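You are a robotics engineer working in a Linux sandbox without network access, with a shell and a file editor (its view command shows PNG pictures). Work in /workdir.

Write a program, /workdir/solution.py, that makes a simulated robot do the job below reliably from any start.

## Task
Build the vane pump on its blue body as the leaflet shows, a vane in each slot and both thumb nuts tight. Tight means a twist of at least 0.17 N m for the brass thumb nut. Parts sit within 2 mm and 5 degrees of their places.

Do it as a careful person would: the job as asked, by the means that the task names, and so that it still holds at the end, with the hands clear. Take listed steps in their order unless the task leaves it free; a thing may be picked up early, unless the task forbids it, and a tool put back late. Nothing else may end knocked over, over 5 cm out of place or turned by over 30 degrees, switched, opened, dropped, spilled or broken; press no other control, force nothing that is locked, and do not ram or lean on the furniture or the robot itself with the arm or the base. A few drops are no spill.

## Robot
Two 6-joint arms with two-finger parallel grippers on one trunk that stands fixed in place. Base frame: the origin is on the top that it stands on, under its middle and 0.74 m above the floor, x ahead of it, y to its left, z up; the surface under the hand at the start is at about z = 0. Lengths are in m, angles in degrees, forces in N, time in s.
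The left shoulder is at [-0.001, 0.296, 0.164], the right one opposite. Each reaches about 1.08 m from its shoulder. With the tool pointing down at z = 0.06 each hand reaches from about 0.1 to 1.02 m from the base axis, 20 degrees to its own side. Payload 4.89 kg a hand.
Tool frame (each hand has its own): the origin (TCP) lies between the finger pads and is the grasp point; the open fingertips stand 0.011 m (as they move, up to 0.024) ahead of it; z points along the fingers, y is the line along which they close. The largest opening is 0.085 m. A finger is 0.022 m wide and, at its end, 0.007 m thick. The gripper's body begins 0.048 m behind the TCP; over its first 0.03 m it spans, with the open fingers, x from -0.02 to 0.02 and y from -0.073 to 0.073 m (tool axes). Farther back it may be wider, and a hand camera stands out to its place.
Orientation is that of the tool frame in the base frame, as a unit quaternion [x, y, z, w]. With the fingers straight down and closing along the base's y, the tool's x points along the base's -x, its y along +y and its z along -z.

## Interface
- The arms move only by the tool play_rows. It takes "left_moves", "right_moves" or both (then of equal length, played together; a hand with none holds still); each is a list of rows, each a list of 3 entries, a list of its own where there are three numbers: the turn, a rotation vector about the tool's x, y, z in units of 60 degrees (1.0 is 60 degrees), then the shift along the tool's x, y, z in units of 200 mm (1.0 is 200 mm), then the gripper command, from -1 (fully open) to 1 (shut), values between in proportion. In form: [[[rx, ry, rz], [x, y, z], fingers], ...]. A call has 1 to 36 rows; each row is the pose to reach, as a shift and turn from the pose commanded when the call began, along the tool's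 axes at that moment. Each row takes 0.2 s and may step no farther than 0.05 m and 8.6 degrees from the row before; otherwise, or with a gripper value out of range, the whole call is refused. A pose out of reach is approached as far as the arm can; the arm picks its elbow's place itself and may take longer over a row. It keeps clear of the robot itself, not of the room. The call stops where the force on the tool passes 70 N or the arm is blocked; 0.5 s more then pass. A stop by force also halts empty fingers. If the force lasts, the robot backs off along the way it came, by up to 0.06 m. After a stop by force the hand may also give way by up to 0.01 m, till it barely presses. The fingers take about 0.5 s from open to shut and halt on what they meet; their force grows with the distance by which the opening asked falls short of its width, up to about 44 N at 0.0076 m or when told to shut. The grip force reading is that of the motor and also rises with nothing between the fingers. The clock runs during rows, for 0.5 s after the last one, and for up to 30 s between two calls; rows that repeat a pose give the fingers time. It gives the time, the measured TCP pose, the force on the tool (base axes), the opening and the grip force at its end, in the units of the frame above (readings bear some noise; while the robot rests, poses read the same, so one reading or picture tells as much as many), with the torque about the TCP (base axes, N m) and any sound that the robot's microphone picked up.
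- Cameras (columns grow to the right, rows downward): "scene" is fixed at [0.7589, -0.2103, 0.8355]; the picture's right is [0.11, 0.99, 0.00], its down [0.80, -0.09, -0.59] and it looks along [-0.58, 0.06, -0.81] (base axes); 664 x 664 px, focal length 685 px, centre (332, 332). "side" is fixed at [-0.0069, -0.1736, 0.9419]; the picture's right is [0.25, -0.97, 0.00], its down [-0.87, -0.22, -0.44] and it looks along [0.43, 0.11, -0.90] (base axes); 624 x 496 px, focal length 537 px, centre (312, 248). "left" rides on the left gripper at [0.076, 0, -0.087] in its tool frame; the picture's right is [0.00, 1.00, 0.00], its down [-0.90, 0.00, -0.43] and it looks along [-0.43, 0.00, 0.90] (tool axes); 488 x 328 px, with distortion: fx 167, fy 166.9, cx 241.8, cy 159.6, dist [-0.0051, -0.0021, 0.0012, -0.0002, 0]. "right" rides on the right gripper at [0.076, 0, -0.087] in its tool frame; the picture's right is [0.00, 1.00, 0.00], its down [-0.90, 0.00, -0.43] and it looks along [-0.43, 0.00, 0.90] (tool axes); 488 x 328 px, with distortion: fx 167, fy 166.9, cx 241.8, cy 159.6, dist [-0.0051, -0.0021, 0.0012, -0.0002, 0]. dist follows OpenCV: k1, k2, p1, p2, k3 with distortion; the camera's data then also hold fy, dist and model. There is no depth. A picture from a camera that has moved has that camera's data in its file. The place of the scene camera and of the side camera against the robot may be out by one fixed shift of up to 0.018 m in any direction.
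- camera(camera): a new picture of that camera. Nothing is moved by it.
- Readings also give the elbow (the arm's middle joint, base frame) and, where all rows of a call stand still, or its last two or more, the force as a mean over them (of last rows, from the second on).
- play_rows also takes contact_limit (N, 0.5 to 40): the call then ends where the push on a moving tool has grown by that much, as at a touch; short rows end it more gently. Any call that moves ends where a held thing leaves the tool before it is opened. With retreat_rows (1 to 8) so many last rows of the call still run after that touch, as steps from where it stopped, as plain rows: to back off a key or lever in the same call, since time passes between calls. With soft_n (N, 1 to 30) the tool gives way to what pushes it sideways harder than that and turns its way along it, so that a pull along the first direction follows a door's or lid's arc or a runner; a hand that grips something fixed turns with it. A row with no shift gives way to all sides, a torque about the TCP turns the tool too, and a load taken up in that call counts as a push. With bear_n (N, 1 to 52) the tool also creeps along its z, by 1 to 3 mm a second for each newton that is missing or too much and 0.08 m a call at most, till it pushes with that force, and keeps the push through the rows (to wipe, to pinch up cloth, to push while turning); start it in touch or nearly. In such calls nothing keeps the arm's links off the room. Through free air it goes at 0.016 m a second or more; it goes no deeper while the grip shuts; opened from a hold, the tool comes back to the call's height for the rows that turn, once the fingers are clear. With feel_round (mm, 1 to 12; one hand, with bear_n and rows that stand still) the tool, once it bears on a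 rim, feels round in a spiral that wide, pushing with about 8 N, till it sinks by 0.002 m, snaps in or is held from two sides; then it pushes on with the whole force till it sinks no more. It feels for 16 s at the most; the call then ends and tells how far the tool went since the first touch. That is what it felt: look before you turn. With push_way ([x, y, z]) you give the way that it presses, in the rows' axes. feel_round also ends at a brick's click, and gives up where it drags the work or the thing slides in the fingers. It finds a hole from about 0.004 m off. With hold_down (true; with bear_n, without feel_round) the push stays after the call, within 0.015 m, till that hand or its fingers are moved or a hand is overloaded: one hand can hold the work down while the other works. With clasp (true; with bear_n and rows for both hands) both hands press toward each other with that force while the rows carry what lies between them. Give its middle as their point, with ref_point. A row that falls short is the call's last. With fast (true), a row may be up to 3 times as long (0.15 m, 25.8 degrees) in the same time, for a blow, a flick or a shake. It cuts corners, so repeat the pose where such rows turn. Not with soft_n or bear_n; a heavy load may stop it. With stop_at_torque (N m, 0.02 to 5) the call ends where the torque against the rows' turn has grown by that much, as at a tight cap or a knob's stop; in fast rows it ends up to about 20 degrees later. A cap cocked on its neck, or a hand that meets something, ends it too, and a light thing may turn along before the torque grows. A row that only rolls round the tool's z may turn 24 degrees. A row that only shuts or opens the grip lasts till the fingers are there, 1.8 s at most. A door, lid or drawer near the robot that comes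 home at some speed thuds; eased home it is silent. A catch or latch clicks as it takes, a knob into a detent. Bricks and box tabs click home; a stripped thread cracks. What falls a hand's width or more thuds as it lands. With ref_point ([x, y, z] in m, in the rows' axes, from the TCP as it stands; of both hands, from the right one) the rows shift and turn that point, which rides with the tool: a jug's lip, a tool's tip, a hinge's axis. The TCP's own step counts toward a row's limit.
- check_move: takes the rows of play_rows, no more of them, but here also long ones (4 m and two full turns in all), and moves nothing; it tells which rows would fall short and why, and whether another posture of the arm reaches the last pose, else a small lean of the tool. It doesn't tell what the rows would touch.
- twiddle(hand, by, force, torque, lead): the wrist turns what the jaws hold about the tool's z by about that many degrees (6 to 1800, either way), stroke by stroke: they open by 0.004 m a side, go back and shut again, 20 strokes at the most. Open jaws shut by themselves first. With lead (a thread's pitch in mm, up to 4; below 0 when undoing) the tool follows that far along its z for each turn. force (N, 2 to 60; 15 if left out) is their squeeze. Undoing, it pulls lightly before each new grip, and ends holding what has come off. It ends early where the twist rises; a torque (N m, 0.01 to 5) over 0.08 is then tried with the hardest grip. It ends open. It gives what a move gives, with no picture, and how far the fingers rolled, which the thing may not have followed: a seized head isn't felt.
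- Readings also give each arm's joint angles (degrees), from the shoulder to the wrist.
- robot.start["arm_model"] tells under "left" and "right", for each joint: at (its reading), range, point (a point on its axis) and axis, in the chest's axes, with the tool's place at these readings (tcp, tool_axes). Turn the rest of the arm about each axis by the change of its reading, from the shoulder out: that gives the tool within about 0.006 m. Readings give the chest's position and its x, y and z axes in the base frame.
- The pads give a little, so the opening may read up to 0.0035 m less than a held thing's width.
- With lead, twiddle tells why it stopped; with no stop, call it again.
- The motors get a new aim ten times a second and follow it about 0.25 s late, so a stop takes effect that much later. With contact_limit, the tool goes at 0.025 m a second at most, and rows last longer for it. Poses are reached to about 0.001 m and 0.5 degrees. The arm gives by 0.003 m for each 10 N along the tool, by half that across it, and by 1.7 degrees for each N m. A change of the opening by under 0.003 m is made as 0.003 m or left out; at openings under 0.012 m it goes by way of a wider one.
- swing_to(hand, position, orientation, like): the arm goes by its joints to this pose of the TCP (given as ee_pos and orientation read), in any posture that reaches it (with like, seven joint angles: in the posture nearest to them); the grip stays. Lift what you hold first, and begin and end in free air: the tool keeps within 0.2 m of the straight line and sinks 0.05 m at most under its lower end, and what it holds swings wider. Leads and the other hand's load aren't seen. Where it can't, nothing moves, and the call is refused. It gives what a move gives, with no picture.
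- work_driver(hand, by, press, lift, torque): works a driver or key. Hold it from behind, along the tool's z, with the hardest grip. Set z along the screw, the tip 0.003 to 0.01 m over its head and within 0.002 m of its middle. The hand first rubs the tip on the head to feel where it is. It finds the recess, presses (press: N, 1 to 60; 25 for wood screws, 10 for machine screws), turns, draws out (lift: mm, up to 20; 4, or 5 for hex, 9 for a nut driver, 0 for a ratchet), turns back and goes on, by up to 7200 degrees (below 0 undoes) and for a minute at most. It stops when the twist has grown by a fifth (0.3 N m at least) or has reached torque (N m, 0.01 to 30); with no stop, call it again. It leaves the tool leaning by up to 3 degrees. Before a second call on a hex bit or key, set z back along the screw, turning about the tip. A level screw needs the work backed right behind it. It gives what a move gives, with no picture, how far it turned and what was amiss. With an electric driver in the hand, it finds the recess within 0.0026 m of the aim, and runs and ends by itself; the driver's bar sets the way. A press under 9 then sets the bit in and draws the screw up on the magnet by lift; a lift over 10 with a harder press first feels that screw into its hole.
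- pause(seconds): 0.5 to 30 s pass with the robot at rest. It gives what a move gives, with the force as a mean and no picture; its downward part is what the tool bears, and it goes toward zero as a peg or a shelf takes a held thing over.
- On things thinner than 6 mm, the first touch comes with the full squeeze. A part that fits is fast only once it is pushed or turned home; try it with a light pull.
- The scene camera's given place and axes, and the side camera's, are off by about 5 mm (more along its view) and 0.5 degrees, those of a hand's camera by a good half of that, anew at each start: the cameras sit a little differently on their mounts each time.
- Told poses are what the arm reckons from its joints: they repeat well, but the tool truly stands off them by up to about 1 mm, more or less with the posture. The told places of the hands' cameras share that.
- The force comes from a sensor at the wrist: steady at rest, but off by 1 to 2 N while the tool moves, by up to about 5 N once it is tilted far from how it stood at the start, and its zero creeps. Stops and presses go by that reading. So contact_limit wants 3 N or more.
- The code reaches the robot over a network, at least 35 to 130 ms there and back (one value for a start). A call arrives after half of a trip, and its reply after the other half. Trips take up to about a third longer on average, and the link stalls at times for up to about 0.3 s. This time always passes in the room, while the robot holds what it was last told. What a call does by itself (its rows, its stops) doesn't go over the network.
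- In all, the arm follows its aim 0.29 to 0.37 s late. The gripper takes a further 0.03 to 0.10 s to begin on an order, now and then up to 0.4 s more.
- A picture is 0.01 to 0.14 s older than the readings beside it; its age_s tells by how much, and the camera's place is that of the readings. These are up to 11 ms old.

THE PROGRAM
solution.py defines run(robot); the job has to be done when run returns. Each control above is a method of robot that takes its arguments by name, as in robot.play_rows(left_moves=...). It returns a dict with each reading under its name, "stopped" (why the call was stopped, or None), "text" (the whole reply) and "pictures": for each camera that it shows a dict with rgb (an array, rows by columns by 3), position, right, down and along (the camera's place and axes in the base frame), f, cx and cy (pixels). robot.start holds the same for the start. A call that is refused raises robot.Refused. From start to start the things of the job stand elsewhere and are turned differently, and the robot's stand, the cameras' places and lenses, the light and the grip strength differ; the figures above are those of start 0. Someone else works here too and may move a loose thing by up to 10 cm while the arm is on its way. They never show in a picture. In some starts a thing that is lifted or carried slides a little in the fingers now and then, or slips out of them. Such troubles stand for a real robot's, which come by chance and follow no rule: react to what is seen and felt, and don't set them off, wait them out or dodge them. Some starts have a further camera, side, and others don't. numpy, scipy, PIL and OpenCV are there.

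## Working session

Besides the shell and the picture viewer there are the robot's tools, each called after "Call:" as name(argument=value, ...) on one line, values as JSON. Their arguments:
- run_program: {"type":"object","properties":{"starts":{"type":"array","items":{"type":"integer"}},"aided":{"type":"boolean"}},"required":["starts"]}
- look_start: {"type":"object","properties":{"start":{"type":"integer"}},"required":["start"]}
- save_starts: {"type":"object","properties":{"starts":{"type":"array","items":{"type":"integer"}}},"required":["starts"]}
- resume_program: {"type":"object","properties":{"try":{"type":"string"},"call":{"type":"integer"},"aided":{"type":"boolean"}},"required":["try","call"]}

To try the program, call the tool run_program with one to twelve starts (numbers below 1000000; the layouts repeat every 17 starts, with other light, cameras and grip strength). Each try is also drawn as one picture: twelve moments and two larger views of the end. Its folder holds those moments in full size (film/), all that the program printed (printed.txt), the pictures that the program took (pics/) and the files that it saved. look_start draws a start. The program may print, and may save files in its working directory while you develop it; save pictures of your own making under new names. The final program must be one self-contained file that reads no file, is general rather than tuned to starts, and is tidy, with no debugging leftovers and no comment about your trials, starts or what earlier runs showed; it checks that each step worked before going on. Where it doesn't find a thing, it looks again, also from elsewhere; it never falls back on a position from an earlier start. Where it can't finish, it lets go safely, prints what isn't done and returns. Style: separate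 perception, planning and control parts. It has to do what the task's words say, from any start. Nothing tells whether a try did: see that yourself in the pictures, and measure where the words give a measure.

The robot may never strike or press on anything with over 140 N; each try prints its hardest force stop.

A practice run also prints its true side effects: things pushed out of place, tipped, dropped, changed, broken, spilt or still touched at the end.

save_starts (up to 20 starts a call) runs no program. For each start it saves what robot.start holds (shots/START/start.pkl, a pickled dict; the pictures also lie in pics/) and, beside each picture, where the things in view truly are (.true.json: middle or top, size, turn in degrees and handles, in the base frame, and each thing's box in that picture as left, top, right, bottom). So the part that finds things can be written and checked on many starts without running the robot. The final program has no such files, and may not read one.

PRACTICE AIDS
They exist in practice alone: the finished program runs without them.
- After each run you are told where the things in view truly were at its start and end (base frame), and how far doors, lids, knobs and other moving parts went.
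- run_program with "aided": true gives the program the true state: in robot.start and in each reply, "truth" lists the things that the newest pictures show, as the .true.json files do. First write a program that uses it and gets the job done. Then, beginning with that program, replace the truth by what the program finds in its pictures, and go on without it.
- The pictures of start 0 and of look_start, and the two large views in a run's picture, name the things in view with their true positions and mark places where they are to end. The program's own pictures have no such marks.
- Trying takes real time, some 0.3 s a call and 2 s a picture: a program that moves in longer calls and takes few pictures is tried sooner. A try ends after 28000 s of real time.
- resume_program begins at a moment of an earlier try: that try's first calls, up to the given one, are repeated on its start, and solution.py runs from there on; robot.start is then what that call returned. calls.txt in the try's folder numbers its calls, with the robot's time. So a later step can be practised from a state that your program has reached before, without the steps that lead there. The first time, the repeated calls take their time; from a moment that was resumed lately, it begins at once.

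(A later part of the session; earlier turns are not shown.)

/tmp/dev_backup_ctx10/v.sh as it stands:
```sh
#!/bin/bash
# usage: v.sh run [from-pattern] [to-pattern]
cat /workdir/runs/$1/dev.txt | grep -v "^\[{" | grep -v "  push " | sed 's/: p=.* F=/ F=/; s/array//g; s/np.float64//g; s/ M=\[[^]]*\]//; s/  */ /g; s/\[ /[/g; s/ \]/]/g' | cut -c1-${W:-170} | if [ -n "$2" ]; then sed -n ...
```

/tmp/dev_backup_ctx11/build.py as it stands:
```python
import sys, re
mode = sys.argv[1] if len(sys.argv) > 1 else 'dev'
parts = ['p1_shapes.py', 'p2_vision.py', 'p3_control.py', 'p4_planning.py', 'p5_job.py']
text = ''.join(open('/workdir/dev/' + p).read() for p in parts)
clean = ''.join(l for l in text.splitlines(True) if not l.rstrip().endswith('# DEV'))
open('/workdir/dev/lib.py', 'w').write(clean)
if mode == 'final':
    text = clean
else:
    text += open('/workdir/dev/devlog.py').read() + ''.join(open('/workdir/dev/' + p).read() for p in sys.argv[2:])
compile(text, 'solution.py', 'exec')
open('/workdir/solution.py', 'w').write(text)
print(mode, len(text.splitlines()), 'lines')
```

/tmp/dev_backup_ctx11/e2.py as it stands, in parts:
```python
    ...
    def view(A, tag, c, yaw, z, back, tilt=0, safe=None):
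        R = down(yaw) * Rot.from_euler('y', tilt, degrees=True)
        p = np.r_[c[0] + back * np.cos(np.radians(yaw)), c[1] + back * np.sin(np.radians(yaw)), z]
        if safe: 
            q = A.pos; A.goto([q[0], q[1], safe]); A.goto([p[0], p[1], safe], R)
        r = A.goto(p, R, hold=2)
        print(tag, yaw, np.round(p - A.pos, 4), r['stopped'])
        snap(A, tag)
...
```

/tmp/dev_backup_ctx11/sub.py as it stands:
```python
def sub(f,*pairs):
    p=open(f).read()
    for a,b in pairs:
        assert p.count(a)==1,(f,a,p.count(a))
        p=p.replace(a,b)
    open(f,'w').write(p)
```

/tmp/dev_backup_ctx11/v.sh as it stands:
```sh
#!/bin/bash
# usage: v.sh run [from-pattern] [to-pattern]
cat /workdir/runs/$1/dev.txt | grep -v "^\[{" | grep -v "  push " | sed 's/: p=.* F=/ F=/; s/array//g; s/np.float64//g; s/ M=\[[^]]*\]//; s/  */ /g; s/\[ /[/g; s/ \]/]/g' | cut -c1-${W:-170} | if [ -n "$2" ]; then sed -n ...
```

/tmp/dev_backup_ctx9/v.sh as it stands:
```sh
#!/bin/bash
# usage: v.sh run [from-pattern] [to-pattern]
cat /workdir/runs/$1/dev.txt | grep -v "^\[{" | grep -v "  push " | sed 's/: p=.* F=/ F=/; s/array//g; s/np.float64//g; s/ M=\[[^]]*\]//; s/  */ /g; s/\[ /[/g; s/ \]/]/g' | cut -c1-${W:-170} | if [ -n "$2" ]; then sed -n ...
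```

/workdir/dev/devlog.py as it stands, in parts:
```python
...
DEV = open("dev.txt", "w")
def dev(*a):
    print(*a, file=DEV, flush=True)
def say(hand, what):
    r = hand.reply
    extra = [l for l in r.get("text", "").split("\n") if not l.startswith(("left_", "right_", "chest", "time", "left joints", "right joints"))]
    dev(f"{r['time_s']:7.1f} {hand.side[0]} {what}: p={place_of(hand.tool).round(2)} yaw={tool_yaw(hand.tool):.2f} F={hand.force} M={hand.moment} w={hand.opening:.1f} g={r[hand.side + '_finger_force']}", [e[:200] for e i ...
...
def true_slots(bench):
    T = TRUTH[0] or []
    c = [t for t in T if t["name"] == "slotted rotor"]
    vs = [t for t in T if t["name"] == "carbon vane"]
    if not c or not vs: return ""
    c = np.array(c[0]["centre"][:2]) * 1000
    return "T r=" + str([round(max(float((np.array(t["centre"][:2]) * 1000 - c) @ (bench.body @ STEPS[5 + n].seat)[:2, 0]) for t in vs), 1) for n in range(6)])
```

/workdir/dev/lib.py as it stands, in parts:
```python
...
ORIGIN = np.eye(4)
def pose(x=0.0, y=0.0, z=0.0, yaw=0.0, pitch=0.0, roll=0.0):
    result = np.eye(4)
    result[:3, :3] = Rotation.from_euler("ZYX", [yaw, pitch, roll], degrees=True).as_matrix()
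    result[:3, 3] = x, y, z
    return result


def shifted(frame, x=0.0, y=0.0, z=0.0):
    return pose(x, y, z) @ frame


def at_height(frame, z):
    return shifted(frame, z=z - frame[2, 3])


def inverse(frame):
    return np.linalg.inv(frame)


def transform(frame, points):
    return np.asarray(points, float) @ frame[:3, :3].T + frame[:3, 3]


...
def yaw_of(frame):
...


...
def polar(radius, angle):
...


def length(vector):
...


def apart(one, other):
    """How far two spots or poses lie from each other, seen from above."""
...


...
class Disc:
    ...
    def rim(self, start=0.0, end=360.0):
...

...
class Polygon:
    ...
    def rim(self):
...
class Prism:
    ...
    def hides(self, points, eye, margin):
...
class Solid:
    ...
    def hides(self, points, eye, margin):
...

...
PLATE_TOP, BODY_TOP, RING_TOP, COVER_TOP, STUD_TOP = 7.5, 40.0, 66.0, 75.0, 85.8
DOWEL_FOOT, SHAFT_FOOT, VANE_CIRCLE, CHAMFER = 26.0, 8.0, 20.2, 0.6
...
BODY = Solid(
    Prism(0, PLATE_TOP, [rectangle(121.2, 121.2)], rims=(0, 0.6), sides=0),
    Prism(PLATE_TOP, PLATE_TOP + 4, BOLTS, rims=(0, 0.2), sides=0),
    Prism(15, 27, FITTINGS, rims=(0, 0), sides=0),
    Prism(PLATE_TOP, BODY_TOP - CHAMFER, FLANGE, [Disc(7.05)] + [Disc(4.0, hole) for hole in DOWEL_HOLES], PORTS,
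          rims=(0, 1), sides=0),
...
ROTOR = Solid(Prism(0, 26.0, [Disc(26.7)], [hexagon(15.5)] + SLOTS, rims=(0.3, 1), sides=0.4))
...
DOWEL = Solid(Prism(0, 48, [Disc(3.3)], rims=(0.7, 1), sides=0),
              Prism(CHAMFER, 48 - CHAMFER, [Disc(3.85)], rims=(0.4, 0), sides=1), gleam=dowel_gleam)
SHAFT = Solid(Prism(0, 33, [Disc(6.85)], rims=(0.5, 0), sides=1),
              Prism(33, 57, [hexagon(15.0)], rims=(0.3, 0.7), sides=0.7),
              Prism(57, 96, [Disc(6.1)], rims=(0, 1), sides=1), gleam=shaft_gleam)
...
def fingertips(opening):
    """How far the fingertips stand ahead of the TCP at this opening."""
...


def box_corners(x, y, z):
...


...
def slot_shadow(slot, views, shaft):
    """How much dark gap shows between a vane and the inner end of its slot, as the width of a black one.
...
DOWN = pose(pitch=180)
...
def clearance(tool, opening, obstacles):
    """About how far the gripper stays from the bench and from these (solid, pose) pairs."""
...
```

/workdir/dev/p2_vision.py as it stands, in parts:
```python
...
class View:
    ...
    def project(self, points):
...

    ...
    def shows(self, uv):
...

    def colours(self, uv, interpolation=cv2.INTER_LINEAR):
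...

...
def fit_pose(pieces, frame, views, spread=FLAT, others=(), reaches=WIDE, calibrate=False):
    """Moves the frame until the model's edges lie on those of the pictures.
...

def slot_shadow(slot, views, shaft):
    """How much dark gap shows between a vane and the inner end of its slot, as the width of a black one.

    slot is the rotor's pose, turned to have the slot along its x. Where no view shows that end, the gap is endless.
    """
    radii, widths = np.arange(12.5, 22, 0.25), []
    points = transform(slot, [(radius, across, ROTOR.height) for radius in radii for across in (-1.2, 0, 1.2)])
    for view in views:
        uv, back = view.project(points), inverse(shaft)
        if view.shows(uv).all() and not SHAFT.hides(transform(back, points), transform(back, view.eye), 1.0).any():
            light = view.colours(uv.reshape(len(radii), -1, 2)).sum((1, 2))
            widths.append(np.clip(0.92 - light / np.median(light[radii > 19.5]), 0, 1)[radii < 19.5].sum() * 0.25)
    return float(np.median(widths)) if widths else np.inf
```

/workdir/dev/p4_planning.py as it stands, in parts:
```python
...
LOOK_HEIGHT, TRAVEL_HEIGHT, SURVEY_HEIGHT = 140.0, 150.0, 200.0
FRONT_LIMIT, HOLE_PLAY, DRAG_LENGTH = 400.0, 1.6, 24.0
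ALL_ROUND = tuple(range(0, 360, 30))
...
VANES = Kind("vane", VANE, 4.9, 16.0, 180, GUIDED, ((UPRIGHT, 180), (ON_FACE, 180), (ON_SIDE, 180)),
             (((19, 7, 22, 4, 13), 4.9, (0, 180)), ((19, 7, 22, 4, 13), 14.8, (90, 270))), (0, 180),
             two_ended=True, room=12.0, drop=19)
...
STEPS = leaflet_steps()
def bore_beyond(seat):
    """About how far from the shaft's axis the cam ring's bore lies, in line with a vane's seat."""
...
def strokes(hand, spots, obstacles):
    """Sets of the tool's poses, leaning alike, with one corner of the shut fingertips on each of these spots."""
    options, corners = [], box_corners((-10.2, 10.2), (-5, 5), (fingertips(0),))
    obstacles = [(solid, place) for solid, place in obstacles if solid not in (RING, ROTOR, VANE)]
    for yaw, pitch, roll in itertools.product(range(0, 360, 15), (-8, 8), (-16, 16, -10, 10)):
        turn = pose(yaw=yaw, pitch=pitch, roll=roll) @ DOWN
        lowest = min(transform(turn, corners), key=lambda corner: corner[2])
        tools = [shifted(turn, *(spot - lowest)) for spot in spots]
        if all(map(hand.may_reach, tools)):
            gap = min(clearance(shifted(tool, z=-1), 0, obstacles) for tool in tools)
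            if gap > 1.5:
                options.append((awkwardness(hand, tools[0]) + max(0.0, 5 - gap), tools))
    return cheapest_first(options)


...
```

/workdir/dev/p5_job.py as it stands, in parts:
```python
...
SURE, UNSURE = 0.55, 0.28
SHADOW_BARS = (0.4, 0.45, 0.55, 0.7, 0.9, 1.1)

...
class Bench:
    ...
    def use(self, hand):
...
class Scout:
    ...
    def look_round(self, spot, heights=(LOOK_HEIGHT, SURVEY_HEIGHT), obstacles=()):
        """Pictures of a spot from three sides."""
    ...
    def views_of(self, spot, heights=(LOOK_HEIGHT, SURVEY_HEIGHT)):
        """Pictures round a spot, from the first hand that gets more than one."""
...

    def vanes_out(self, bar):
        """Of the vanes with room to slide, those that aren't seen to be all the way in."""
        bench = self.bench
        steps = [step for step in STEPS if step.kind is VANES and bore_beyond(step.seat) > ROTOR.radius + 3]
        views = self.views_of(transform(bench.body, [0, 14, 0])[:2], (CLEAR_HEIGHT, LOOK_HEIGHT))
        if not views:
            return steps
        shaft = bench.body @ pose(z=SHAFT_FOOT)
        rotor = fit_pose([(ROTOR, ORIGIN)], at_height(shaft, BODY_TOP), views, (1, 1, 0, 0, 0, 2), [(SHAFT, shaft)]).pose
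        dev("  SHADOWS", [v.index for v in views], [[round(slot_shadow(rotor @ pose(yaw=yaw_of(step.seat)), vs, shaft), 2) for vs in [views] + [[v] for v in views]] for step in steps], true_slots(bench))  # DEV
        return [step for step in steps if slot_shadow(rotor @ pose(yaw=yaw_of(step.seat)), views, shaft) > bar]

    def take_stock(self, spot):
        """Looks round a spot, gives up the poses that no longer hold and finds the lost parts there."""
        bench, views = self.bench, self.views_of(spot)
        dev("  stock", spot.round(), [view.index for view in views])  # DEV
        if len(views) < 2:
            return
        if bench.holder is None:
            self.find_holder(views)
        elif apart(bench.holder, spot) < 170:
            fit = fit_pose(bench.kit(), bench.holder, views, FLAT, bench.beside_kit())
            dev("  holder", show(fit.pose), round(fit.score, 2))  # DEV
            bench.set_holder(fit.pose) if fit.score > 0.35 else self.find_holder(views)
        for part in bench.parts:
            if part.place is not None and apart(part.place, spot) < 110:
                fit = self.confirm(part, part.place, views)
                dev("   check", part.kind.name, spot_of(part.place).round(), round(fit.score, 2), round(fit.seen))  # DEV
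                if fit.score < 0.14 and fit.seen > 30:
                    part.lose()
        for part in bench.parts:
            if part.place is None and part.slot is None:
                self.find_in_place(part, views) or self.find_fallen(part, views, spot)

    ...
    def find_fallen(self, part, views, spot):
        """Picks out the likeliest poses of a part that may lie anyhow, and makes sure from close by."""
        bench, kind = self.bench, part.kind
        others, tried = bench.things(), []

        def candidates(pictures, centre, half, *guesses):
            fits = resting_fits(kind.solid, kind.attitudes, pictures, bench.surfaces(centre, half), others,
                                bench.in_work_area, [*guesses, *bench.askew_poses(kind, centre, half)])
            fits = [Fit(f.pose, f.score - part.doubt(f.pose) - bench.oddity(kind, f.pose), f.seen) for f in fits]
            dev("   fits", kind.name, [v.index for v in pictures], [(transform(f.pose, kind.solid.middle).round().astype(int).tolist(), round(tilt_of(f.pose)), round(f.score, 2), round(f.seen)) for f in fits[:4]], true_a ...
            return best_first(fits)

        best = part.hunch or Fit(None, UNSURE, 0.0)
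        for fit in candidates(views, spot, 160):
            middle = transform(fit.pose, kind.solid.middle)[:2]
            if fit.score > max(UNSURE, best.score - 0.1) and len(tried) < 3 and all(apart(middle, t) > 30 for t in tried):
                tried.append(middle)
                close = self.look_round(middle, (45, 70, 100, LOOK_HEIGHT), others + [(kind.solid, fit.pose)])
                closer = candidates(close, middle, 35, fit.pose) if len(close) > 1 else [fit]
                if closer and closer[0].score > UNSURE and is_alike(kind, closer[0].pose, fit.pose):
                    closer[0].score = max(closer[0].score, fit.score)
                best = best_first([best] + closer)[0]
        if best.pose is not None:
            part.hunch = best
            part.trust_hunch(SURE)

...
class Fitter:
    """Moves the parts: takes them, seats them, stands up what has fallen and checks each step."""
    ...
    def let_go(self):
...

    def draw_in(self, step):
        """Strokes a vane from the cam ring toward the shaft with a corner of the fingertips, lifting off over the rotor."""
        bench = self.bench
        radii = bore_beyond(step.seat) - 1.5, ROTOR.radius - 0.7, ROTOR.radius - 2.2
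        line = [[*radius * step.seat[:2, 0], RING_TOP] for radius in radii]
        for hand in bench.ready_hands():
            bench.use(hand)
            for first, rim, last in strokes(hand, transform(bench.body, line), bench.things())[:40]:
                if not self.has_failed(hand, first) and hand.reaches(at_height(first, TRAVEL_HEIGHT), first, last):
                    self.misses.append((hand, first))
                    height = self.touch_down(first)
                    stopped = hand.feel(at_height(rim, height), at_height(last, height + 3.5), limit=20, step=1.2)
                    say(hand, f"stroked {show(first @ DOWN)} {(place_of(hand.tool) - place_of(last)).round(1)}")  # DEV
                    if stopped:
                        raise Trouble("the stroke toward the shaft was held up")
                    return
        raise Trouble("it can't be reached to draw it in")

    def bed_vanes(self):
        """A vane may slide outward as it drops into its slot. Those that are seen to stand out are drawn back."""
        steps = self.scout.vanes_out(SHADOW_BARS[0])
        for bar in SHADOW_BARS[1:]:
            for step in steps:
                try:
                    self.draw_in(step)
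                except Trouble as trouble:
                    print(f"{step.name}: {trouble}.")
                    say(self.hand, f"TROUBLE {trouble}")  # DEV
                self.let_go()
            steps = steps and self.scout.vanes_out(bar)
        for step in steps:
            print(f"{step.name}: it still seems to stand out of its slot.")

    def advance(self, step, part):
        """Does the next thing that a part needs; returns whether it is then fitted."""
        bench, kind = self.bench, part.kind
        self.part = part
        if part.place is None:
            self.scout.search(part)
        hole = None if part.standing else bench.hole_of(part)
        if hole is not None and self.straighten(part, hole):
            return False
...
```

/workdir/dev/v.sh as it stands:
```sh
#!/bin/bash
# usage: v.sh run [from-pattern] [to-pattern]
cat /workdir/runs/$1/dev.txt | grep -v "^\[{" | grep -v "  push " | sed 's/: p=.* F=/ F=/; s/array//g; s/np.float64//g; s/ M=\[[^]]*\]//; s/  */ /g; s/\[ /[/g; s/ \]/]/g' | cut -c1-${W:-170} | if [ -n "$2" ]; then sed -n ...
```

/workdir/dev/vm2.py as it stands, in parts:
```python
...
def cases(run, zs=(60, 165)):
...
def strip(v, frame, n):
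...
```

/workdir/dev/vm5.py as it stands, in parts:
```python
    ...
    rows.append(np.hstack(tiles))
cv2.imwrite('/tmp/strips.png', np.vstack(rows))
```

```bash
cd /workdir/dev && W=200 ./v.sh 057_start129 | grep -E "ROUND|^R |VIEWS|TROUBLE|stroked|on top" | sed 's/ w=.*//' | cut -c1-170 | head -90
```

```text
ROUND 0 right
VIEWS [(14, [-5.0, 9.0, 138.0]), (15, [15.0, -4.0, 137.0]), (16, [4.0, 19.0, 138.0])]
R before T r=[23.0, 18.9, 19.7, 20.0, 20.6, 19.7]
 880.8 r on top [-0.07796309 0.31704166 -0.15927956] F=[0.5 1.5 1.3]
 884.6 r stroked [234.77 -75.75 91.84] [-0. 8. 16.] [0.4 -0.4 1.4] F=[0.4 1.1 0.6]
 899.9 r on top [0.00874583 0.03770367 -0.05927956] F=[-0.3 1.7 1.5]
 904.0 r stroked [276.49 -58.57 91.84] [30. -8. 16.] [-0. 0.7 2.1] F=[-0.6 1.3 0.4]
 921.4 r on top [-0.28028226 -0.9139016 -1.25927956] F=[-1.9 -2.3 2.3]
 925.6 r stroked [267.97 -20.82 91.84] [120. -8. 16.] [0.2 0.1 0.7] F=[0.8 -0.2 0.1]
 944.2 r on top [0.03838702 0.07975984 -0.45927956] F=[-1.3 -1.4 3.8]
 948.0 r stroked [247.96 -12.21 91.84] [0. -8. -16.] [0.2 0.1 1.2] F=[-1.4 -0.8 0.3]
R after T r=[22.0, 20.7, 20.4, 21.0, 19.4, 20.1]
 999.2 r on top [0.00179361 0.0185003 -0.40485988] F=[0.3 1.1 1.7]
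 1003.0 r stroked [234.77 -75.75 91.84] [-0. 8. 16.] [0.1 -0.5 1.5] F=[0.1 0.8 0.7]
 1019.6 r on top [0.08850253 -0.0608377 -0.20485988] F=[0.4 1.6 1.4]
 1023.8 r stroked [276.49 -58.57 91.84] [30. -8. 16.] [0.1 0.1 1.7] F=[0. 0.3 0.8]
 1040.0 r on top [0.09947444 0.08755703 -0.60485988] F=[-0.1 -0.2 1.6]
 1044.2 r stroked [267.97 -20.82 91.84] [120. -8. 16.] [0.3 0.2 1.4] F=[0.4 0.2 1.2]
 1062.9 r on top [0.21814372 -0.21878153 -0.50485988] F=[-1.4 -2. 1.2]
 1066.8 r stroked [247.96 -12.21 91.84] [0. -8. -16.] [0.1 -0.1 1.5] F=[-1.2 -0.4 0.6]
R after T r=[19.0, 18.9, 21.5, 20.0, 20.7, 19.6]
ROUND 1 left
 1107.6 l on top [0.10914396 -0.04916456 -1.6326423] F=[0.5 -0.5 1.6]
 1126.3 l on top [-0.13478629 0.12196803 -1.4326423] F=[-0.3 -0.5 1.6]
 1144.9 l on top [0.08827193 0.2685598 -1.4326423] F=[-0.3 -0.5 1.8]
 1163.9 l on top [0.29519842 -0.00706739 -1.5326423] F=[-0.1 -0.6 1.2]
VIEWS [(23, [12.0, -7.0, 142.0]), (24, [1.0, 19.0, 142.0]), (25, [3.0, 13.0, 142.0])]
R before T r=[20.0, 19.4, 21.0, 19.0, 20.2, 20.1]
 1219.5 l on top [-0.47163645 0.48065764 -2.46510889] F=[0.7 -0.8 1.1]
 1223.3 l stroked [233.35 -75.41 91.84] [-15. 8. 16.] [-0.3 -0.4 -0.1] F=[0.8 -0.7 1.2]
 1239.9 l on top [-0.2661363 -0.12469994 -1.06510889] F=[-0.3 -0.6 0.6]
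 1244.1 l stroked [275.35 -63.5 91.84] [-30. -8. -16.] [0.1 0.2 0.5] F=[0.1 -0.7 0.2]
 1260.9 l on top [0.06319477 -0.33598962 -2.76510889] F=[-1.1 -0.6 2.1]
 1265.1 l stroked [265.22 -22.99 91.84] [-45. 8. -16.] [5.1 2. -1.7] F=[15. 5.9 1.]
 1281.1 l on top [0.3226219 0.32275792 -1.36510889] F=[0.3 -0.9 0.8]
 1284.9 l stroked [247.16 -15.45 91.84] [-15. -8. -16.] [0.1 0.2 0.9] F=[-0.4 -0.6 -0.1]
R after T r=[19.0, 18.9, 20.6, 20.0, 20.7, 19.6]
 1337.7 l on top [-0.26952679 0.28294774 -2.39789449] F=[0.7 0.2 1.4]
 1341.5 l stroked [233.35 -75.41 91.84] [-15. 8. 16.] [0.4 -0.2 -0.1] F=[0.3 -0.7 0.8]
 1357.9 l on top [-0.36402664 -0.32240984 -1.29789449] F=[-0.3 -0.7 0.4]
 1362.1 l stroked [275.35 -63.5 91.84] [-30. -8. -16.] [0.3 0.1 1.1] F=[-0.1 -0.4 -0.5]
 1377.8 l on top [-0.03469556 -0.43369952 -1.89789449] F=[-0.2 -0.6 1.]
 1382.1 l stroked [265.22 -22.99 91.84] [-45. 8. -16.] [-0.3 0.4 0.] F=[0.1 -0.1 0.5]
 1399.3 l on top [0.22473157 -0.17495198 -1.89789449] F=[1.1 -2.4 1.3]
 1403.1 l stroked [247.16 -15.45 91.84] [-15. -8. -16.] [-0.3 0.3 -1.4] F=[-0.1 0.2 0.5]
R after T r=[19.0, 18.4, 19.7, 20.0, 21.1, 20.1]
ROUND 2 right
 1443.1 r on top [0.72517876 -0.21160864 -0.14979292] F=[0.6 1.3 2.9]
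 1460.6 r on top [0.26011323 -0.10139472 -0.14979292] F=[0.3 1.1 1.2]
 1481.1 r on top [0.14972539 -0.09514378 -0.34979292] F=[0.4 0.1 2.5]
 1502.6 r on top [-0.38640629 0.2510734 -0.04979292] F=[-0.6 -0.9 2.3]
VIEWS [(32, [4.0, 20.0, 138.0]), (33, [16.0, -4.0, 138.0]), (34, [-5.0, 8.0, 138.0])]
R before T r=[20.0, 18.9, 19.2, 19.0, 20.6, 20.6]
 1555.8 r on top [-0.15747181 -0.2546383 -0.80601191] F=[0.5 1.2 2.2]
 1559.6 r stroked [234.77 -75.75 91.84] [-0. 8. 16.] [0.2 0.2 1.4] F=[0.9 1. 0.4]
 1574.8 r on top [0.22923711 0.1660237 -0.20601191] F=[1. 0.9 1.3]
 1579.0 r stroked [276.49 -58.57 91.84] [30. -8. 16.] [-0.3 0.4 1.9] F=[0.8 0.5 0.6]
 1596.3 r on top [-0.35979098 0.01441843 -0.90601191] F=[0.7 -0.1 0.7]
 1599.4 r stroked [267.97 -20.82 91.84] [120. -8. 16.] [3.4 2.7 -0.8] F=[0.9 0.3 1.1]
TROUBLE 2 the stroke toward the shaft was held up
 1618.1 r on top [0.1588783 0.00807987 -0.40601191] F=[-1. -1.1 1.2]
 1621.9 r stroked [247.96 -12.21 91.84] [0. -8. -16.] [0.2 -0.2 1.3] F=[-0.6 -1.1 0.3]
R after T r=[19.0, 18.4, 18.9, 20.0, 21.1, 20.1]
 1672.6 r on top [-0.07084338 -0.34512781 -0.75842012] F=[1.3 1.5 1.2]
 1676.3 r stroked [234.77 -75.75 91.84] [-0. 8. 16.] [0.2 -0.6 0.6] F=[1.3 0.7 1.2]
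 1691.9 r on top [-0.08413447 -0.02446581 -0.05842012] F=[0.4 1. 1.2]
 1696.1 r stroked [276.49 -58.57 91.84] [30. -8. 16.] [0.2 0.1 1.7] F=[0.9 1.1 1.]
 1712.5 r on top [0.42683744 -0.27607108 0.04157988] F=[1.3 0.6 1.]
 1716.7 r stroked [267.97 -20.82 91.84] [120. -8. 16.] [0.2 0.6 1.9] F=[1.2 -0.3 0.4]
 1736.4 r on top [0.04550672 -0.28240964 -0.55842012] F=[-2.5 -2.4 2.1]
 1740.2 r stroked [247.96 -12.21 91.84] [0. -8. -16.] [-0.1 0.4 1.] F=[-1. -0.9 -0.1]
R after T r=[20.0, 19.7, 19.7, 20.0, 21.1, 20.1]
ROUND 3 left
 1778.5 l on top [-0.52080862 -0.12037126 -1.76010614] F=[0.9 -0.1 1.9]
 1797.4 l on top [-0.26473887 0.25076133 -1.26010614] F=[0.7 -0.1 1.5]
 1815.9 l on top [0.25831935 -0.3026469 -1.36010614] F=[0.4 -0.1 1.7]
 1834.8 l on top [-0.23475416 0.12172591 -1.36010614] F=[0. -0.5 1.3]
VIEWS [(41, [11.0, -8.0, 142.0]), (42, [1.0, 19.0, 142.0]), (43, [2.0, 13.0, 141.0])]
R before T r=[20.0, 19.7, 20.6, 21.0, 21.1, 19.2]
 1890.3 l on top [-0.00553992 0.30650701 -2.31791539] F=[0.7 0. 1.8]
 1894.1 l stroked [233.35 -75.41 91.84] [-15. 8. 16.] [-0. 0. -1.7] F=[0.9 -0.7 1.8]
 1910.5 l on top [0.29996023 -0.39885057 -1.01791539] F=[0. 0.6 1.3]
 1914.7 l stroked [275.35 -63.5 91.84] [-30. -8. -16.] [-0.5 -0.5 0.8] F=[0.4 -0.2 0.2]
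 1931.4 l on top [-0.3707087 -0.31014025 -3.11791539] F=[-0.5 -0.8 2.9]
 1935.6 l stroked [265.22 -22.99 91.84] [-45. 8. -16.] [4.8 2.1 -1.6] F=[14.2 7.5 0.5]
 1952.8 l on top [0.48871843 -0.05139271 -1.91791539] F=[-0.5 -1.8 1.7]
 1956.6 l stroked [247.16 -15.45 91.84] [-15. -8. -16.] [-0.3 0. -0.5] F=[0.3 -0.1 0.3]
R after T r=[19.0, 19.2, 18.9, 20.0, 21.1, 20.1]
 2008.1 l on top [0.37626239 0.23458546 -2.03774381] F=[1. 0. 1.7]
 2011.9 l stroked [233.35 -75.41 91.84] [-15. 8. 16.] [-0.3 -0.2 -0.9] F=[0.7 -0.2 1.3]
```

```bash
cd /workdir/dev && cp final_v2.py ../solution.py && W=200 ./v.sh 057_start129 | grep -E "^R |TROUBLE" | tail -3; cat > vm6.py <<'EOF'
import sys, numpy as np, cv2
from lib import *
from vm2 import cases, strip
cs = list(cases(sys.argv[1], (40, 105)))
ks = sorted({c[0] for c in cs})[:9]
shaft = lambda f: at_height(f, 8)
rows = []
for n in range(4):
    tiles = []
    for k in ks:
        c = next((c for c in cs if c[0] == k and c[3] == n), None)
        if c is None: tiles.append(np.zeros((82, 135, 3), np.uint8)); continue
        _, v, fit, _, r = c
        im = strip(v, fit.pose, n)[0]
        im = cv2.resize((255 * (np.clip(im, 0, 255) / 255) ** .7).astype(np.uint8)[..., ::-1].copy(), (135, 82))
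        e = transform(inverse(fit.pose @ pose(yaw=60 * n)), v.eye)
        s = slot_shadow(fit.pose @ pose(yaw=60 * n), [v], shaft(fit.pose))
        cv2.putText(im, f"{r:.0f} e{e[0]:.0f},{e[1]:.0f} s{s:.1f}", (2, 10), 0, .38, (0, 255, 255), 1); tiles.append(im)
    rows.append(np.hstack(tiles))
cv2.imwrite('/tmp/strips.png', np.vstack(rows))
EOF
time python vm6.py 057_start129
```

```text
R before T r=[20.0, 19.7, 20.6, 21.0, 21.1, 19.2]
R after T r=[19.0, 19.2, 18.9, 20.0, 21.1, 20.1]
R after T r=[19.0, 18.4, 18.9, 20.0, 21.1, 20.1]
real	0m1.910s
user	0m1.789s
sys	0m0.145s
```

View /tmp/strips.png

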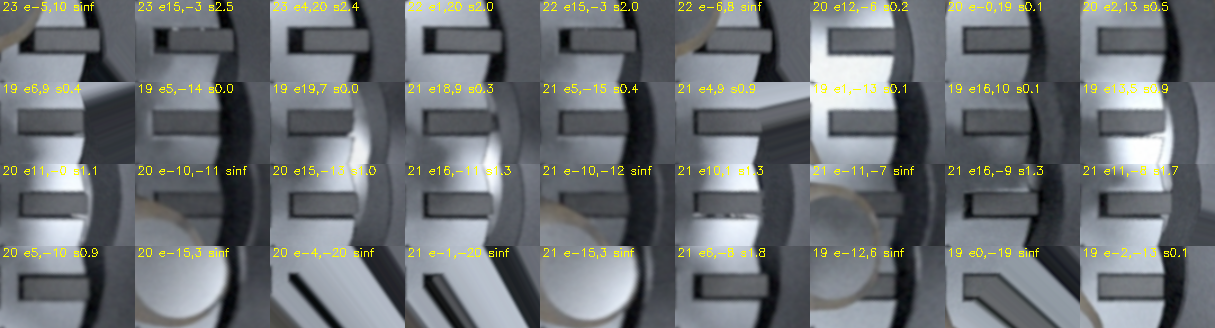

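```bash
cd /workdir && grep -n -i "70 N\|force on\|stopped" runs/057_start129/dev.txt | cut -c1-330 | head; grep -n -i "stop" runs/057_start129/calls.txt | cut -c1-200 | tail -12; tail -2 runs/057_start129/calls.txt | cut -c1-200
```

```text
219: 1599.4 r stroked [267.97 -20.82  91.84] [120.  -8.  16.] [ 3.4  2.7 -0.8]: p=[264.21 -22.3   91.03] yaw=122.49 F=[0.9 0.3 1.1] M=[-0.05  0.06 -0.02] w=0.0 g=29.0 ['stops so far: 1, the hardest at 70 N', 'stopped in row 7 (right hand): the force on the tool passed its limit at 70 N (the readings are from after the stop); the
221: 1612.4 r       push 1 miss [0.36 0.01 9.29]: p=[248.31 -12.2   96.13] yaw=-2.01 F=[-1.2 -0.7  1. ] M=[ 0.11 -0.16  0.06] w=0.0 g=28.3 ['stops so far: 1, the hardest at 70 N']
222: 1613.5 r       push 2 miss [ 0.16 -0.09  7.99]: p=[248.11 -12.3   94.83] yaw=-2.01 F=[-0.8 -0.2  0.8] M=[ 0.04 -0.11  0.03] w=0.0 g=29.0 ['stops so far: 1, the hardest at 70 N']
223: 1614.6 r       push 3 miss [0.36 0.01 6.29]: p=[248.31 -12.2   93.13] yaw=-1.88 F=[-0.6 -1.   1. ] M=[ 0.15 -0.07  0.04] w=0.0 g=29.0 ['stops so far: 1, the hardest at 70 N']
224: 1615.7 r       push 4 miss [0.26 0.11 5.39]: p=[248.21 -12.1   92.23] yaw=-1.99 F=[-1.1 -0.9  0.6] M=[ 0.12 -0.16  0.06] w=0.0 g=29.3 ['stops so far: 1, the hardest at 70 N']
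225: 1616.8 r       push 5 miss [0.16 0.01 4.59]: p=[248.11 -12.2   91.43] yaw=-1.99 F=[-1.5 -2.1  4.5] M=[ 0.08 -0.11  0.07] w=0.0 g=28.5 ['stops so far: 1, the hardest at 70 N']
226: 1618.1 r on top [ 0.1588783   0.00807987 -0.40601191]: p=[248.11 -12.2   91.43] yaw=-1.99 F=[-1.  -1.1  1.2] M=[ 0.1  -0.12  0.04] w=0.0 g=28.7 ['stops so far: 1, the hardest at 70 N']
227: 1621.9 r stroked [247.96 -12.21  91.84] [  0.  -8. -16.] [ 0.2 -0.2  1.3]: p=[248.21 -17.8   93.13] yaw=-1.99 F=[-0.6 -1.1  0.3] M=[ 0.13 -0.08  0.02] w=0.0 g=28.9 ['stops so far: 1, the hardest at 70 N']
229: 1666.9 r       push 1 miss [ 0.63 -0.25  9.04]: p=[235.4  -75.99  95.88] yaw=-1.69 F=[0.8 1.3 1.4] M=[-0.21  0.09  0.04] w=0.0 g=28.8 ['stops so far: 1, the hardest at 70 N']
230: 1668.0 r       push 2 miss [ 0.53 -0.15  8.04]: p=[235.3  -75.89  94.88] yaw=-1.69 F=[0.2 1.3 1.3] M=[-0.22  0.    0.01] w=0.0 g=28.9 ['stops so far: 1, the hardest at 70 N']
1264 2075.3 s camera
1265 2077.0 s play_rows
```

```bash
cd /workdir/dev && cat > /tmp/ed2.py <<'EOF'
from sub import sub
import re
p = open('p2_vision.py').read()
i = p.index('def slot_shadow')
p = p[:i] + '''def slot_shadows(view, body, turns):
    """For the rotor's slots at these turns: how much dark gap shows between the vane and the slot's inner end,
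    as the width of a black one, or NaN where the view doesn't tell."""
    shaft, radii, widths = body @ pose(z=SHAFT_FOOT), np.arange(12.5, 22, 0.25), []
    rotor = fit_pose([(ROTOR, ORIGIN)], at_height(shaft, BODY_TOP), [view], (2, 2, 0, 0, 0, 2), [(SHAFT, shaft)])
    line = [(radius, across, ROTOR.height) for radius in radii for across in (-1.2, 0, 1.2)]
    for turn in turns:
        points = transform(rotor.pose @ pose(yaw=turn), line)
        uv, back = view.project(points), inverse(shaft)
        hidden = SHAFT.hides(transform(back, points), transform(back, view.eye), 1.0) | ~view.shows(uv)
        light = view.colours(uv.reshape(len(radii), -1, 2)).sum((1, 2))
        shade = np.clip(0.92 - light / max(np.median(light[radii > 19.5]), 1.0), 0, 1)
        widths.append(shade[radii < 19.5].sum() * 0.25 if rotor.score > 0.25 and not hidden.any() else np.nan)
    return widths
'''
open('p2_vision.py', 'w').write(p)
p = open('p5_job.py').read()
i, j = p.index('    def vanes_out'), p.index('    def take_stock')
p = p[:i] + '''    def vanes_out(self, steps, bar):
        """Those of these vanes that aren't seen, from close by, to be far enough in."""
        bench, shadows = self.bench, []
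        for side in {1 if step.seat[0, 3] > 0 else -1 for step in steps}:
            views = self.views_of(transform(bench.body, [16 * side, 18, 0])[:2], CLOSE_HEIGHTS)
            shadows += [slot_shadows(view, bench.body, [yaw_of(step.seat) for step in steps]) for view in views]
        seen = [[row[n] for row in shadows if np.isfinite(row[n])] for n in range(len(steps))]
        dev("  SHADOWS", [step.name[-1] for step in steps], [np.round(s, 1).tolist() for s in seen], true_slots(bench))  # DEV
        return [step for step, widths in zip(steps, seen) if not widths or np.percentile(widths, 75) > bar]

''' + p[j:]
i, j = p.index('    def bed_vanes'), p.index('    def advance')
p = p[:i] + '''    def bed_vanes(self):
        """A vane with room for it may slide outward as it drops into its slot. Those that stand out are drawn back."""
        roomy = [step for step in STEPS if step.kind is VANES and bore_beyond(step.seat) > ROTOR.radius + 3]
        out = self.scout.vanes_out(roomy, SHADOW_BARS[0])
        for bar in SHADOW_BARS[1:]:
            for step in out:
                try:
                    self.draw_in(step)
                except Trouble as trouble:
                    print(f"{step.name}: {trouble}.")
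                    say(self.hand, f"TROUBLE {trouble}")  # DEV
                self.let_go()
            out = out and self.scout.vanes_out(roomy, bar)
        for step in out:
            print(f"{step.name}: it isn't seen to be all the way in its slot.")

''' + p[j:]
open('p5_job.py', 'w').write(p)
sub('p5_job.py', ("SHADOW_BARS = (0.4, 0.45, 0.55, 0.7, 0.9, 1.1)", "SHADOW_BARS = (1.1, 1.2, 1.3, 1.4, 1.5, 1.6, 1.7)"),
    ("self.look_round(middle, (45, 70, 100, LOOK_HEIGHT), others", "self.look_round(middle, CLOSE_HEIGHTS, others"))
sub('p4_planning.py', ("FRONT_LIMIT, HOLE_PLAY", "CLOSE_HEIGHTS = (45.0, 70.0, 100.0, LOOK_HEIGHT)\nFRONT_LIMIT, HOLE_PLAY"))
EOF
PYTHONPATH=. python /tmp/ed2.py && grep -n "^WIDE\|^NARROW\|WIDE,\|def fit_pose" p2_vision.py | head -4
cat > e14.py <<'EOF'


_real_bed = Fitter.bed_vanes
def _bed(self):
    for hand in self.bench.hands[::-1]:
        self.bench.use(hand)
        dev("ROUND", hand.side)
        _real_bed(self)
Fitter.bed_vanes = _bed
EOF
python build.py dev e10a.py e14.py
```

```text
175:WIDE, NARROW = (4, 3, 2, 1.5, 1.2, 1.2), (2, 1.5, 1.2, 1.2)
178:def fit_pose(pieces, frame, views, spread=FLAT, others=(), reaches=WIDE, calibrate=False):
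dev 2374 lines
```

Call:
resume_program(try="055_start129", call=488, aided=true)

```text
start 129: the program ran to its end; ended at 1062 s after 151 calls; force stops 0; side effects: none; picture: runs/058_start129/film.png
truly, at the start (base frame, m): pump dowel middle [0.214, -0.191, 0.029], turned -154.0 degrees; pump dowel middle [0.256, -0.278, 0.029], turned -154.0 degrees; hex drive shaft middle [0.235, -0.234, 0.053], turned -64.0 degrees; slotted rotor middle [0.377, -0.002, 0.013], turned -155.0 degrees; carbon vane middle [0.137, -0.228, 0.018], turned -64.0 degrees; carbon vane middle [0.158, -0.272, 0.018], turned -64.0 degrees; carbon vane middle [0.178, -0.315, 0.018], turned -64.0 degrees; carbon vane middle [0.171, -0.212, 0.018], turned -64.0 degrees; carbon vane middle [0.192, -0.255, 0.018], turned -64.0 degrees; carbon vane middle [0.213, -0.298, 0.018], turned -64.0 degrees; black cam ring middle [0.18, 0.117, 0.013], turned 64.0 degrees; pump cover middle [0.355, 0.245, 0.013], turned 94.0 degrees; brass thumb nut middle [0.388, -0.151, 0.011], turned -51.0 degrees; brass thumb nut middle [0.329, -0.116, 0.011], turned 126.0 degrees; change gear leaflet middle [0.539, -0.685, 0.133], turned -90.0 degrees; bright steel gear middle [0.3, -0.44, 0.006], turned -91.0 degrees
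truly, at the end (base frame, m): pump dowel middle [0.283, -0.029, 0.05], turned 150.0 degrees; pump dowel middle [0.203, -0.071, 0.05], turned -60.0 degrees; hex drive shaft middle [0.24, -0.045, 0.056], turned -30.0 degrees; slotted rotor middle [0.24, -0.045, 0.053], turned -90.0 degrees; carbon vane middle [0.239, -0.025, 0.053], turned -90.0 degrees; carbon vane middle [0.223, -0.035, 0.053], turned -30.0 degrees; carbon vane middle [0.223, -0.055, 0.053], turned 30.0 degrees; carbon vane middle [0.24, -0.064, 0.053], turned -90.0 degrees; carbon vane middle [0.257, -0.055, 0.053], turned -30.0 degrees; carbon vane middle [0.257, -0.035, 0.053], turned 30.0 degrees; black cam ring middle [0.243, -0.045, 0.053], turned -90.0 degrees; pump cover middle [0.355, 0.245, 0.013], turned 94.0 degrees; brass thumb nut middle [0.388, -0.151, 0.011], turned -51.0 degrees; brass thumb nut middle [0.329, -0.116, 0.011], turned 126.0 degrees; vane holder middle [0.199, -0.252, 0.007], turned -64.0 degrees; vane pump leaflet middle [0.563, 0.074, 0.133], turned -88.0 degrees
fitted
```

```bash
cd /workdir/dev && cp final_v2.py ../solution.py; W=220 ./v.sh 058_start129 | grep -E "ROUND|SHADOWS|TROUBLE|stroked|on top" | sed 's/ w=.*//'; sed -n 219p ../runs/057_start129/dev.txt | cut -c200-700
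```

```text
ROUND right
 SHADOWS ['1', '2', '3', '4'] [[2.4000000953674316, 2.299999952316284], [0.20000000298023224, 0.0, 0.0, 0.0], [0.4000000059604645, 0.4000000059604645, 0.4000000059604645, 0.30000001192092896, 0.4000000059604645], [0.6000
 914.8 r on top [0.67186534 -0.24415396 -0.31636489] F=[0.3 1.4 2.]
 918.6 r stroked [234.92 -75.74 91.84] [-0. 8. 16.] [0.3 -0. 0.2] F=[0.5 1.4 0.1]
 SHADOWS ['1', '2', '3', '4'] [[0.0], [0.20000000298023224, 0.0, 0.20000000298023224, 0.0], [0.20000000298023224, 0.20000000298023224, 0.30000001192092896, 0.10000000149011612, 0.20000000298023224], [0.10000000149011612,
ROUND left
 SHADOWS ['1', '2', '3', '4'] [[0.0, 0.0], [0.30000001192092896, 0.0, 0.0, 0.0], [0.20000000298023224, 0.20000000298023224, 0.20000000298023224, 0.6000000238418579], [0.5, 0.20000000298023224, 0.5]] T r=[19.0, 19.7, 19.7
 N', 'stopped in row 7 (right hand): the force on the tool passed its limit at 70 N (the readings are from after the stop); the commanded pose is now the measured one']
```

```bash
cd /workdir/dev && cat > st2.py <<'EOF'
from lib import *
body = pose(240, -45, 0, -90)
for n, e in ((0, (0, 8, 16)), (1, (30, -8, 16)), (2, (120, -8, 16)), (3, (0, -8, -16)), (0, (-15, 8, 16)), (1, (-30, -8, -16)), (2, (-45, 8, -16)), (3, (-15, -8, -16))):
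    t = inverse(body @ STEPS[5 + n].seat) @ pose(0, 0, 0, *e) @ DOWN
    print(n, e, 'tool z in slot frame', t[:3, 2].round(2), 'x', t[:2, 0].round(2))
obs = [(BODY, ORIGIN), (SHAFT, pose(z=8)), (DOWEL, STEPS[0].seat), (DOWEL, STEPS[1].seat)]
corners = box_corners((-10.2, 10.2), (-5, 5), (fingertips(0),))
for n in range(4):
    seat = STEPS[5 + n].seat
    line = [np.array([*r * seat[:2, 0], RING_TOP]) for r in (bore_beyond(seat) - 1.5, 24.5)]
    res = []
    for yaw, pitch, roll in itertools.product(range(0, 360, 15), (-8, 8), (-16, 16, -10, 10)):
        turn = pose(yaw=yaw, pitch=pitch, roll=roll) @ DOWN
        lowest = min(transform(turn, corners), key=lambda c: c[2])
        g = min(clearance(shifted(turn, *(s - lowest - [0, 0, 1])), 0, obs) for s in line)
        if g > 1.5: res.append((round(float(-turn[:2, 2] @ seat[:2, 0] / length(turn[:2, 2])), 2), round(g, 1), yaw, pitch, roll))
    print(n, len(res), sorted(res, reverse=True)[:14])
EOF
python st2.py
```

```text
0 (0, 8, 16) tool z in slot frame [-0.28 -0.13 -0.95] x [-0.   -0.99]
1 (30, -8, 16) tool z in slot frame [-0.17  0.25 -0.95] x [-0.5  -0.86]
2 (120, -8, 16) tool z in slot frame [-0.28  0.13 -0.95] x [-0.   -0.99]
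3 (0, -8, -16) tool z in slot frame [-0.28 -0.13 -0.95] x [0.   0.99]
0 (-15, 8, 16) tool z in slot frame [-0.3  -0.06 -0.95] x [-0.26 -0.96]
1 (-30, -8, -16) tool z in slot frame [ 0.13 -0.28 -0.95] x [-0.99 -0.  ]
2 (-45, 8, -16) tool z in slot frame [-0.3   0.06 -0.95] x [-0.26  0.96]
3 (-15, -8, -16) tool z in slot frame [-0.3  -0.06 -0.95] x [0.26 0.96]
0 18 [(1.0, 1.9, 240, -8, -16), (1.0, 1.9, 60, 8, 16), (0.98, 4.0, 255, -8, -16), (0.98, 4.0, 75, 8, 16), (0.92, 2.7, 255, -8, -10), (0.92, 2.7, 75, 8, 10), (0.9, 4.0, 270, -8, -16), (0.9, 4.0, 90, 8, 16), (0.78, 3.1, 270, -8, -10), (0.78, 3.1, 90, 8, 10), (0.76, 3.7, 285, -8, -16), (0.76, 3.7, 105, 8, 16), (0.6, 2.9, 285, -8, -10), (0.6, 2.9, 105, 8, 10)]
1 68 [(1.0, 2.1, 300, -8, -16), (1.0, 2.1, 180, -8, 16), (1.0, 2.1, 120, 8, 16), (1.0, 2.1, 0, 8, -16), (0.98, 4.0, 345, 8, -16), (0.98, 4.0, 315, -8, -16), (0.98, 4.0, 165, -8, 16), (0.98, 4.0, 135, 8, 16), (0.92, 2.4, 345, 8, -10), (0.92, 2.4, 315, -8, -10), (0.92, 2.4, 165, -8, 10), (0.92, 2.4, 135, 8, 10), (0.9, 3.9, 330, 8, -16), (0.9, 3.9, 330, -8, -16)]
2 14 [(1.0, 1.9, 240, -8, 16), (1.0, 1.9, 60, 8, -16), (0.98, 4.0, 225, -8, 16), (0.98, 4.0, 45, 8, -16), (0.92, 2.7, 225, -8, 10), (0.92, 2.7, 45, 8, -10), (0.9, 4.0, 210, -8, 16), (0.9, 4.0, 30, 8, -16), (0.78, 3.1, 210, -8, 10), (0.78, 3.1, 30, 8, -10), (0.76, 1.6, 195, -8, 16), (0.76, 1.6, 15, 8, -16), (0.6, 2.7, 195, -8, 10), (0.6, 2.7, 15, 8, -10)]
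3 18 [(1.0, 1.9, 240, 8, 16), (1.0, 1.9, 60, -8, -16), (0.98, 4.2, 255, 8, 16), (0.98, 4.2, 75, -8, -16), (0.92, 2.2, 255, 8, 10), (0.92, 2.2, 75, -8, -10), (0.9, 4.1, 270, 8, 16), (0.9, 4.1, 90, -8, -16), (0.78, 3.1, 270, 8, 10), (0.78, 3.1, 90, -8, -10), (0.76, 3.7, 285, 8, 16), (0.76, 3.7, 105, -8, -16), (0.6, 3.2, 285, 8, 10), (0.6, 3.2, 105, -8, -10)]
```

```bash
cd /workdir/dev && cat > /tmp/ed3.py <<'EOF'
from sub import sub
sub('p5_job.py',
 ('''"""Those of these vanes that aren't seen, from close by, to be far enough in."""''',
  '''"""Those of these vanes that aren't seen from close by to be far enough in, each with the gap behind it."""'''),
 ("[np.round(s, 1).tolist() for s in seen]", "[' '.join(f'{w:.1f}' for w in s) for s in seen]"),
 ('''        return [step for step, widths in zip(steps, seen) if not widths or np.percentile(widths, 75) > bar]
''', '''        gaps = [np.percentile(widths, 75) if widths else UNSEEN_GAP for widths in seen]
        return [(step, gap) for step, gap in zip(steps, gaps) if gap > bar]
'''),
 ("SHADOW_BARS = (1.1, 1.2, 1.3, 1.4, 1.5, 1.6, 1.7)", "GAP_BARS, UNSEEN_GAP = (1.1, 1.2, 1.3, 1.4, 1.5, 1.6, 1.7), 3.0"),
 ("roomy, SHADOW_BARS[0])", "roomy, GAP_BARS[0])"), ("in SHADOW_BARS[1:]", "in GAP_BARS[1:]"),
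 ('''            for step in out:
                try:
                    self.draw_in(step)''', '''            for step, gap in out:
                try:
                    self.draw_in(step, gap)'''),
 ('''        for step in out:
            print''', '''        for step, _ in out:
            print'''),
 ('''    def draw_in(self, step):
        """Strokes a vane from the cam ring toward the shaft with a corner of the fingertips, lifting off over the rotor."""''',
  '''    def draw_in(self, step, gap):
        """Strokes a vane toward the shaft with a corner of the fingertips, from behind its end to over the rotor's rim."""'''),
 ("radii = bore_beyond(step.seat) - 1.5, ROTOR", "radii = min(bore_beyond(step.seat) - 1.5, ROTOR.radius + 2 + gap), ROTOR"),
 ("limit=20, step=1.2)", "limit=12, step=1.2)"),
 ('''say(hand, f"stroked {show''', '''say(hand, f"stroked {step.name} {radii[0]:.1f} {show'''))
sub('p4_planning.py',
 ('''    """Sets of the tool's poses, leaning alike, with one corner of the shut fingertips on each of these spots."""''',
  '''    """Sets of the tool's poses with one corner of the shut fingertips on each of these spots, the easiest first.

    The hand leans back from its way, so that the fingertips ride up over an edge and don't hook on it.
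    """'''),
 ("        if all(map(hand.may_reach, tools)):\n            gap = min(clearance(shifted(tool, z=-1)",
  "        if turn[:3, 2] @ (spots[-1] - spots[0]) > 0.12 * apart(spots[-1], spots[0]) and all(map(hand.may_reach, tools)):\n            gap = min(clearance(shifted(tool, z=-1)"))
EOF
PYTHONPATH=. python /tmp/ed3.py
cat > e15.py <<'EOF'


_real_run = run
def run(robot):
    rng = np.random.default_rng(int(abs(robot.start["left_ee_pos"][0]) * 1e4))
    for n in range(4):
        seat = STEPS[5 + n].seat
        seat[:2, 3] = polar(rng.uniform(21.5, bore_beyond(seat) - 8.6), 60 * n)
        dev("SEAT", n, length(seat[:2, 3]))
    _real_run(robot)
EOF
python build.py dev e15.py
```

```text
dev 2329 lines
```

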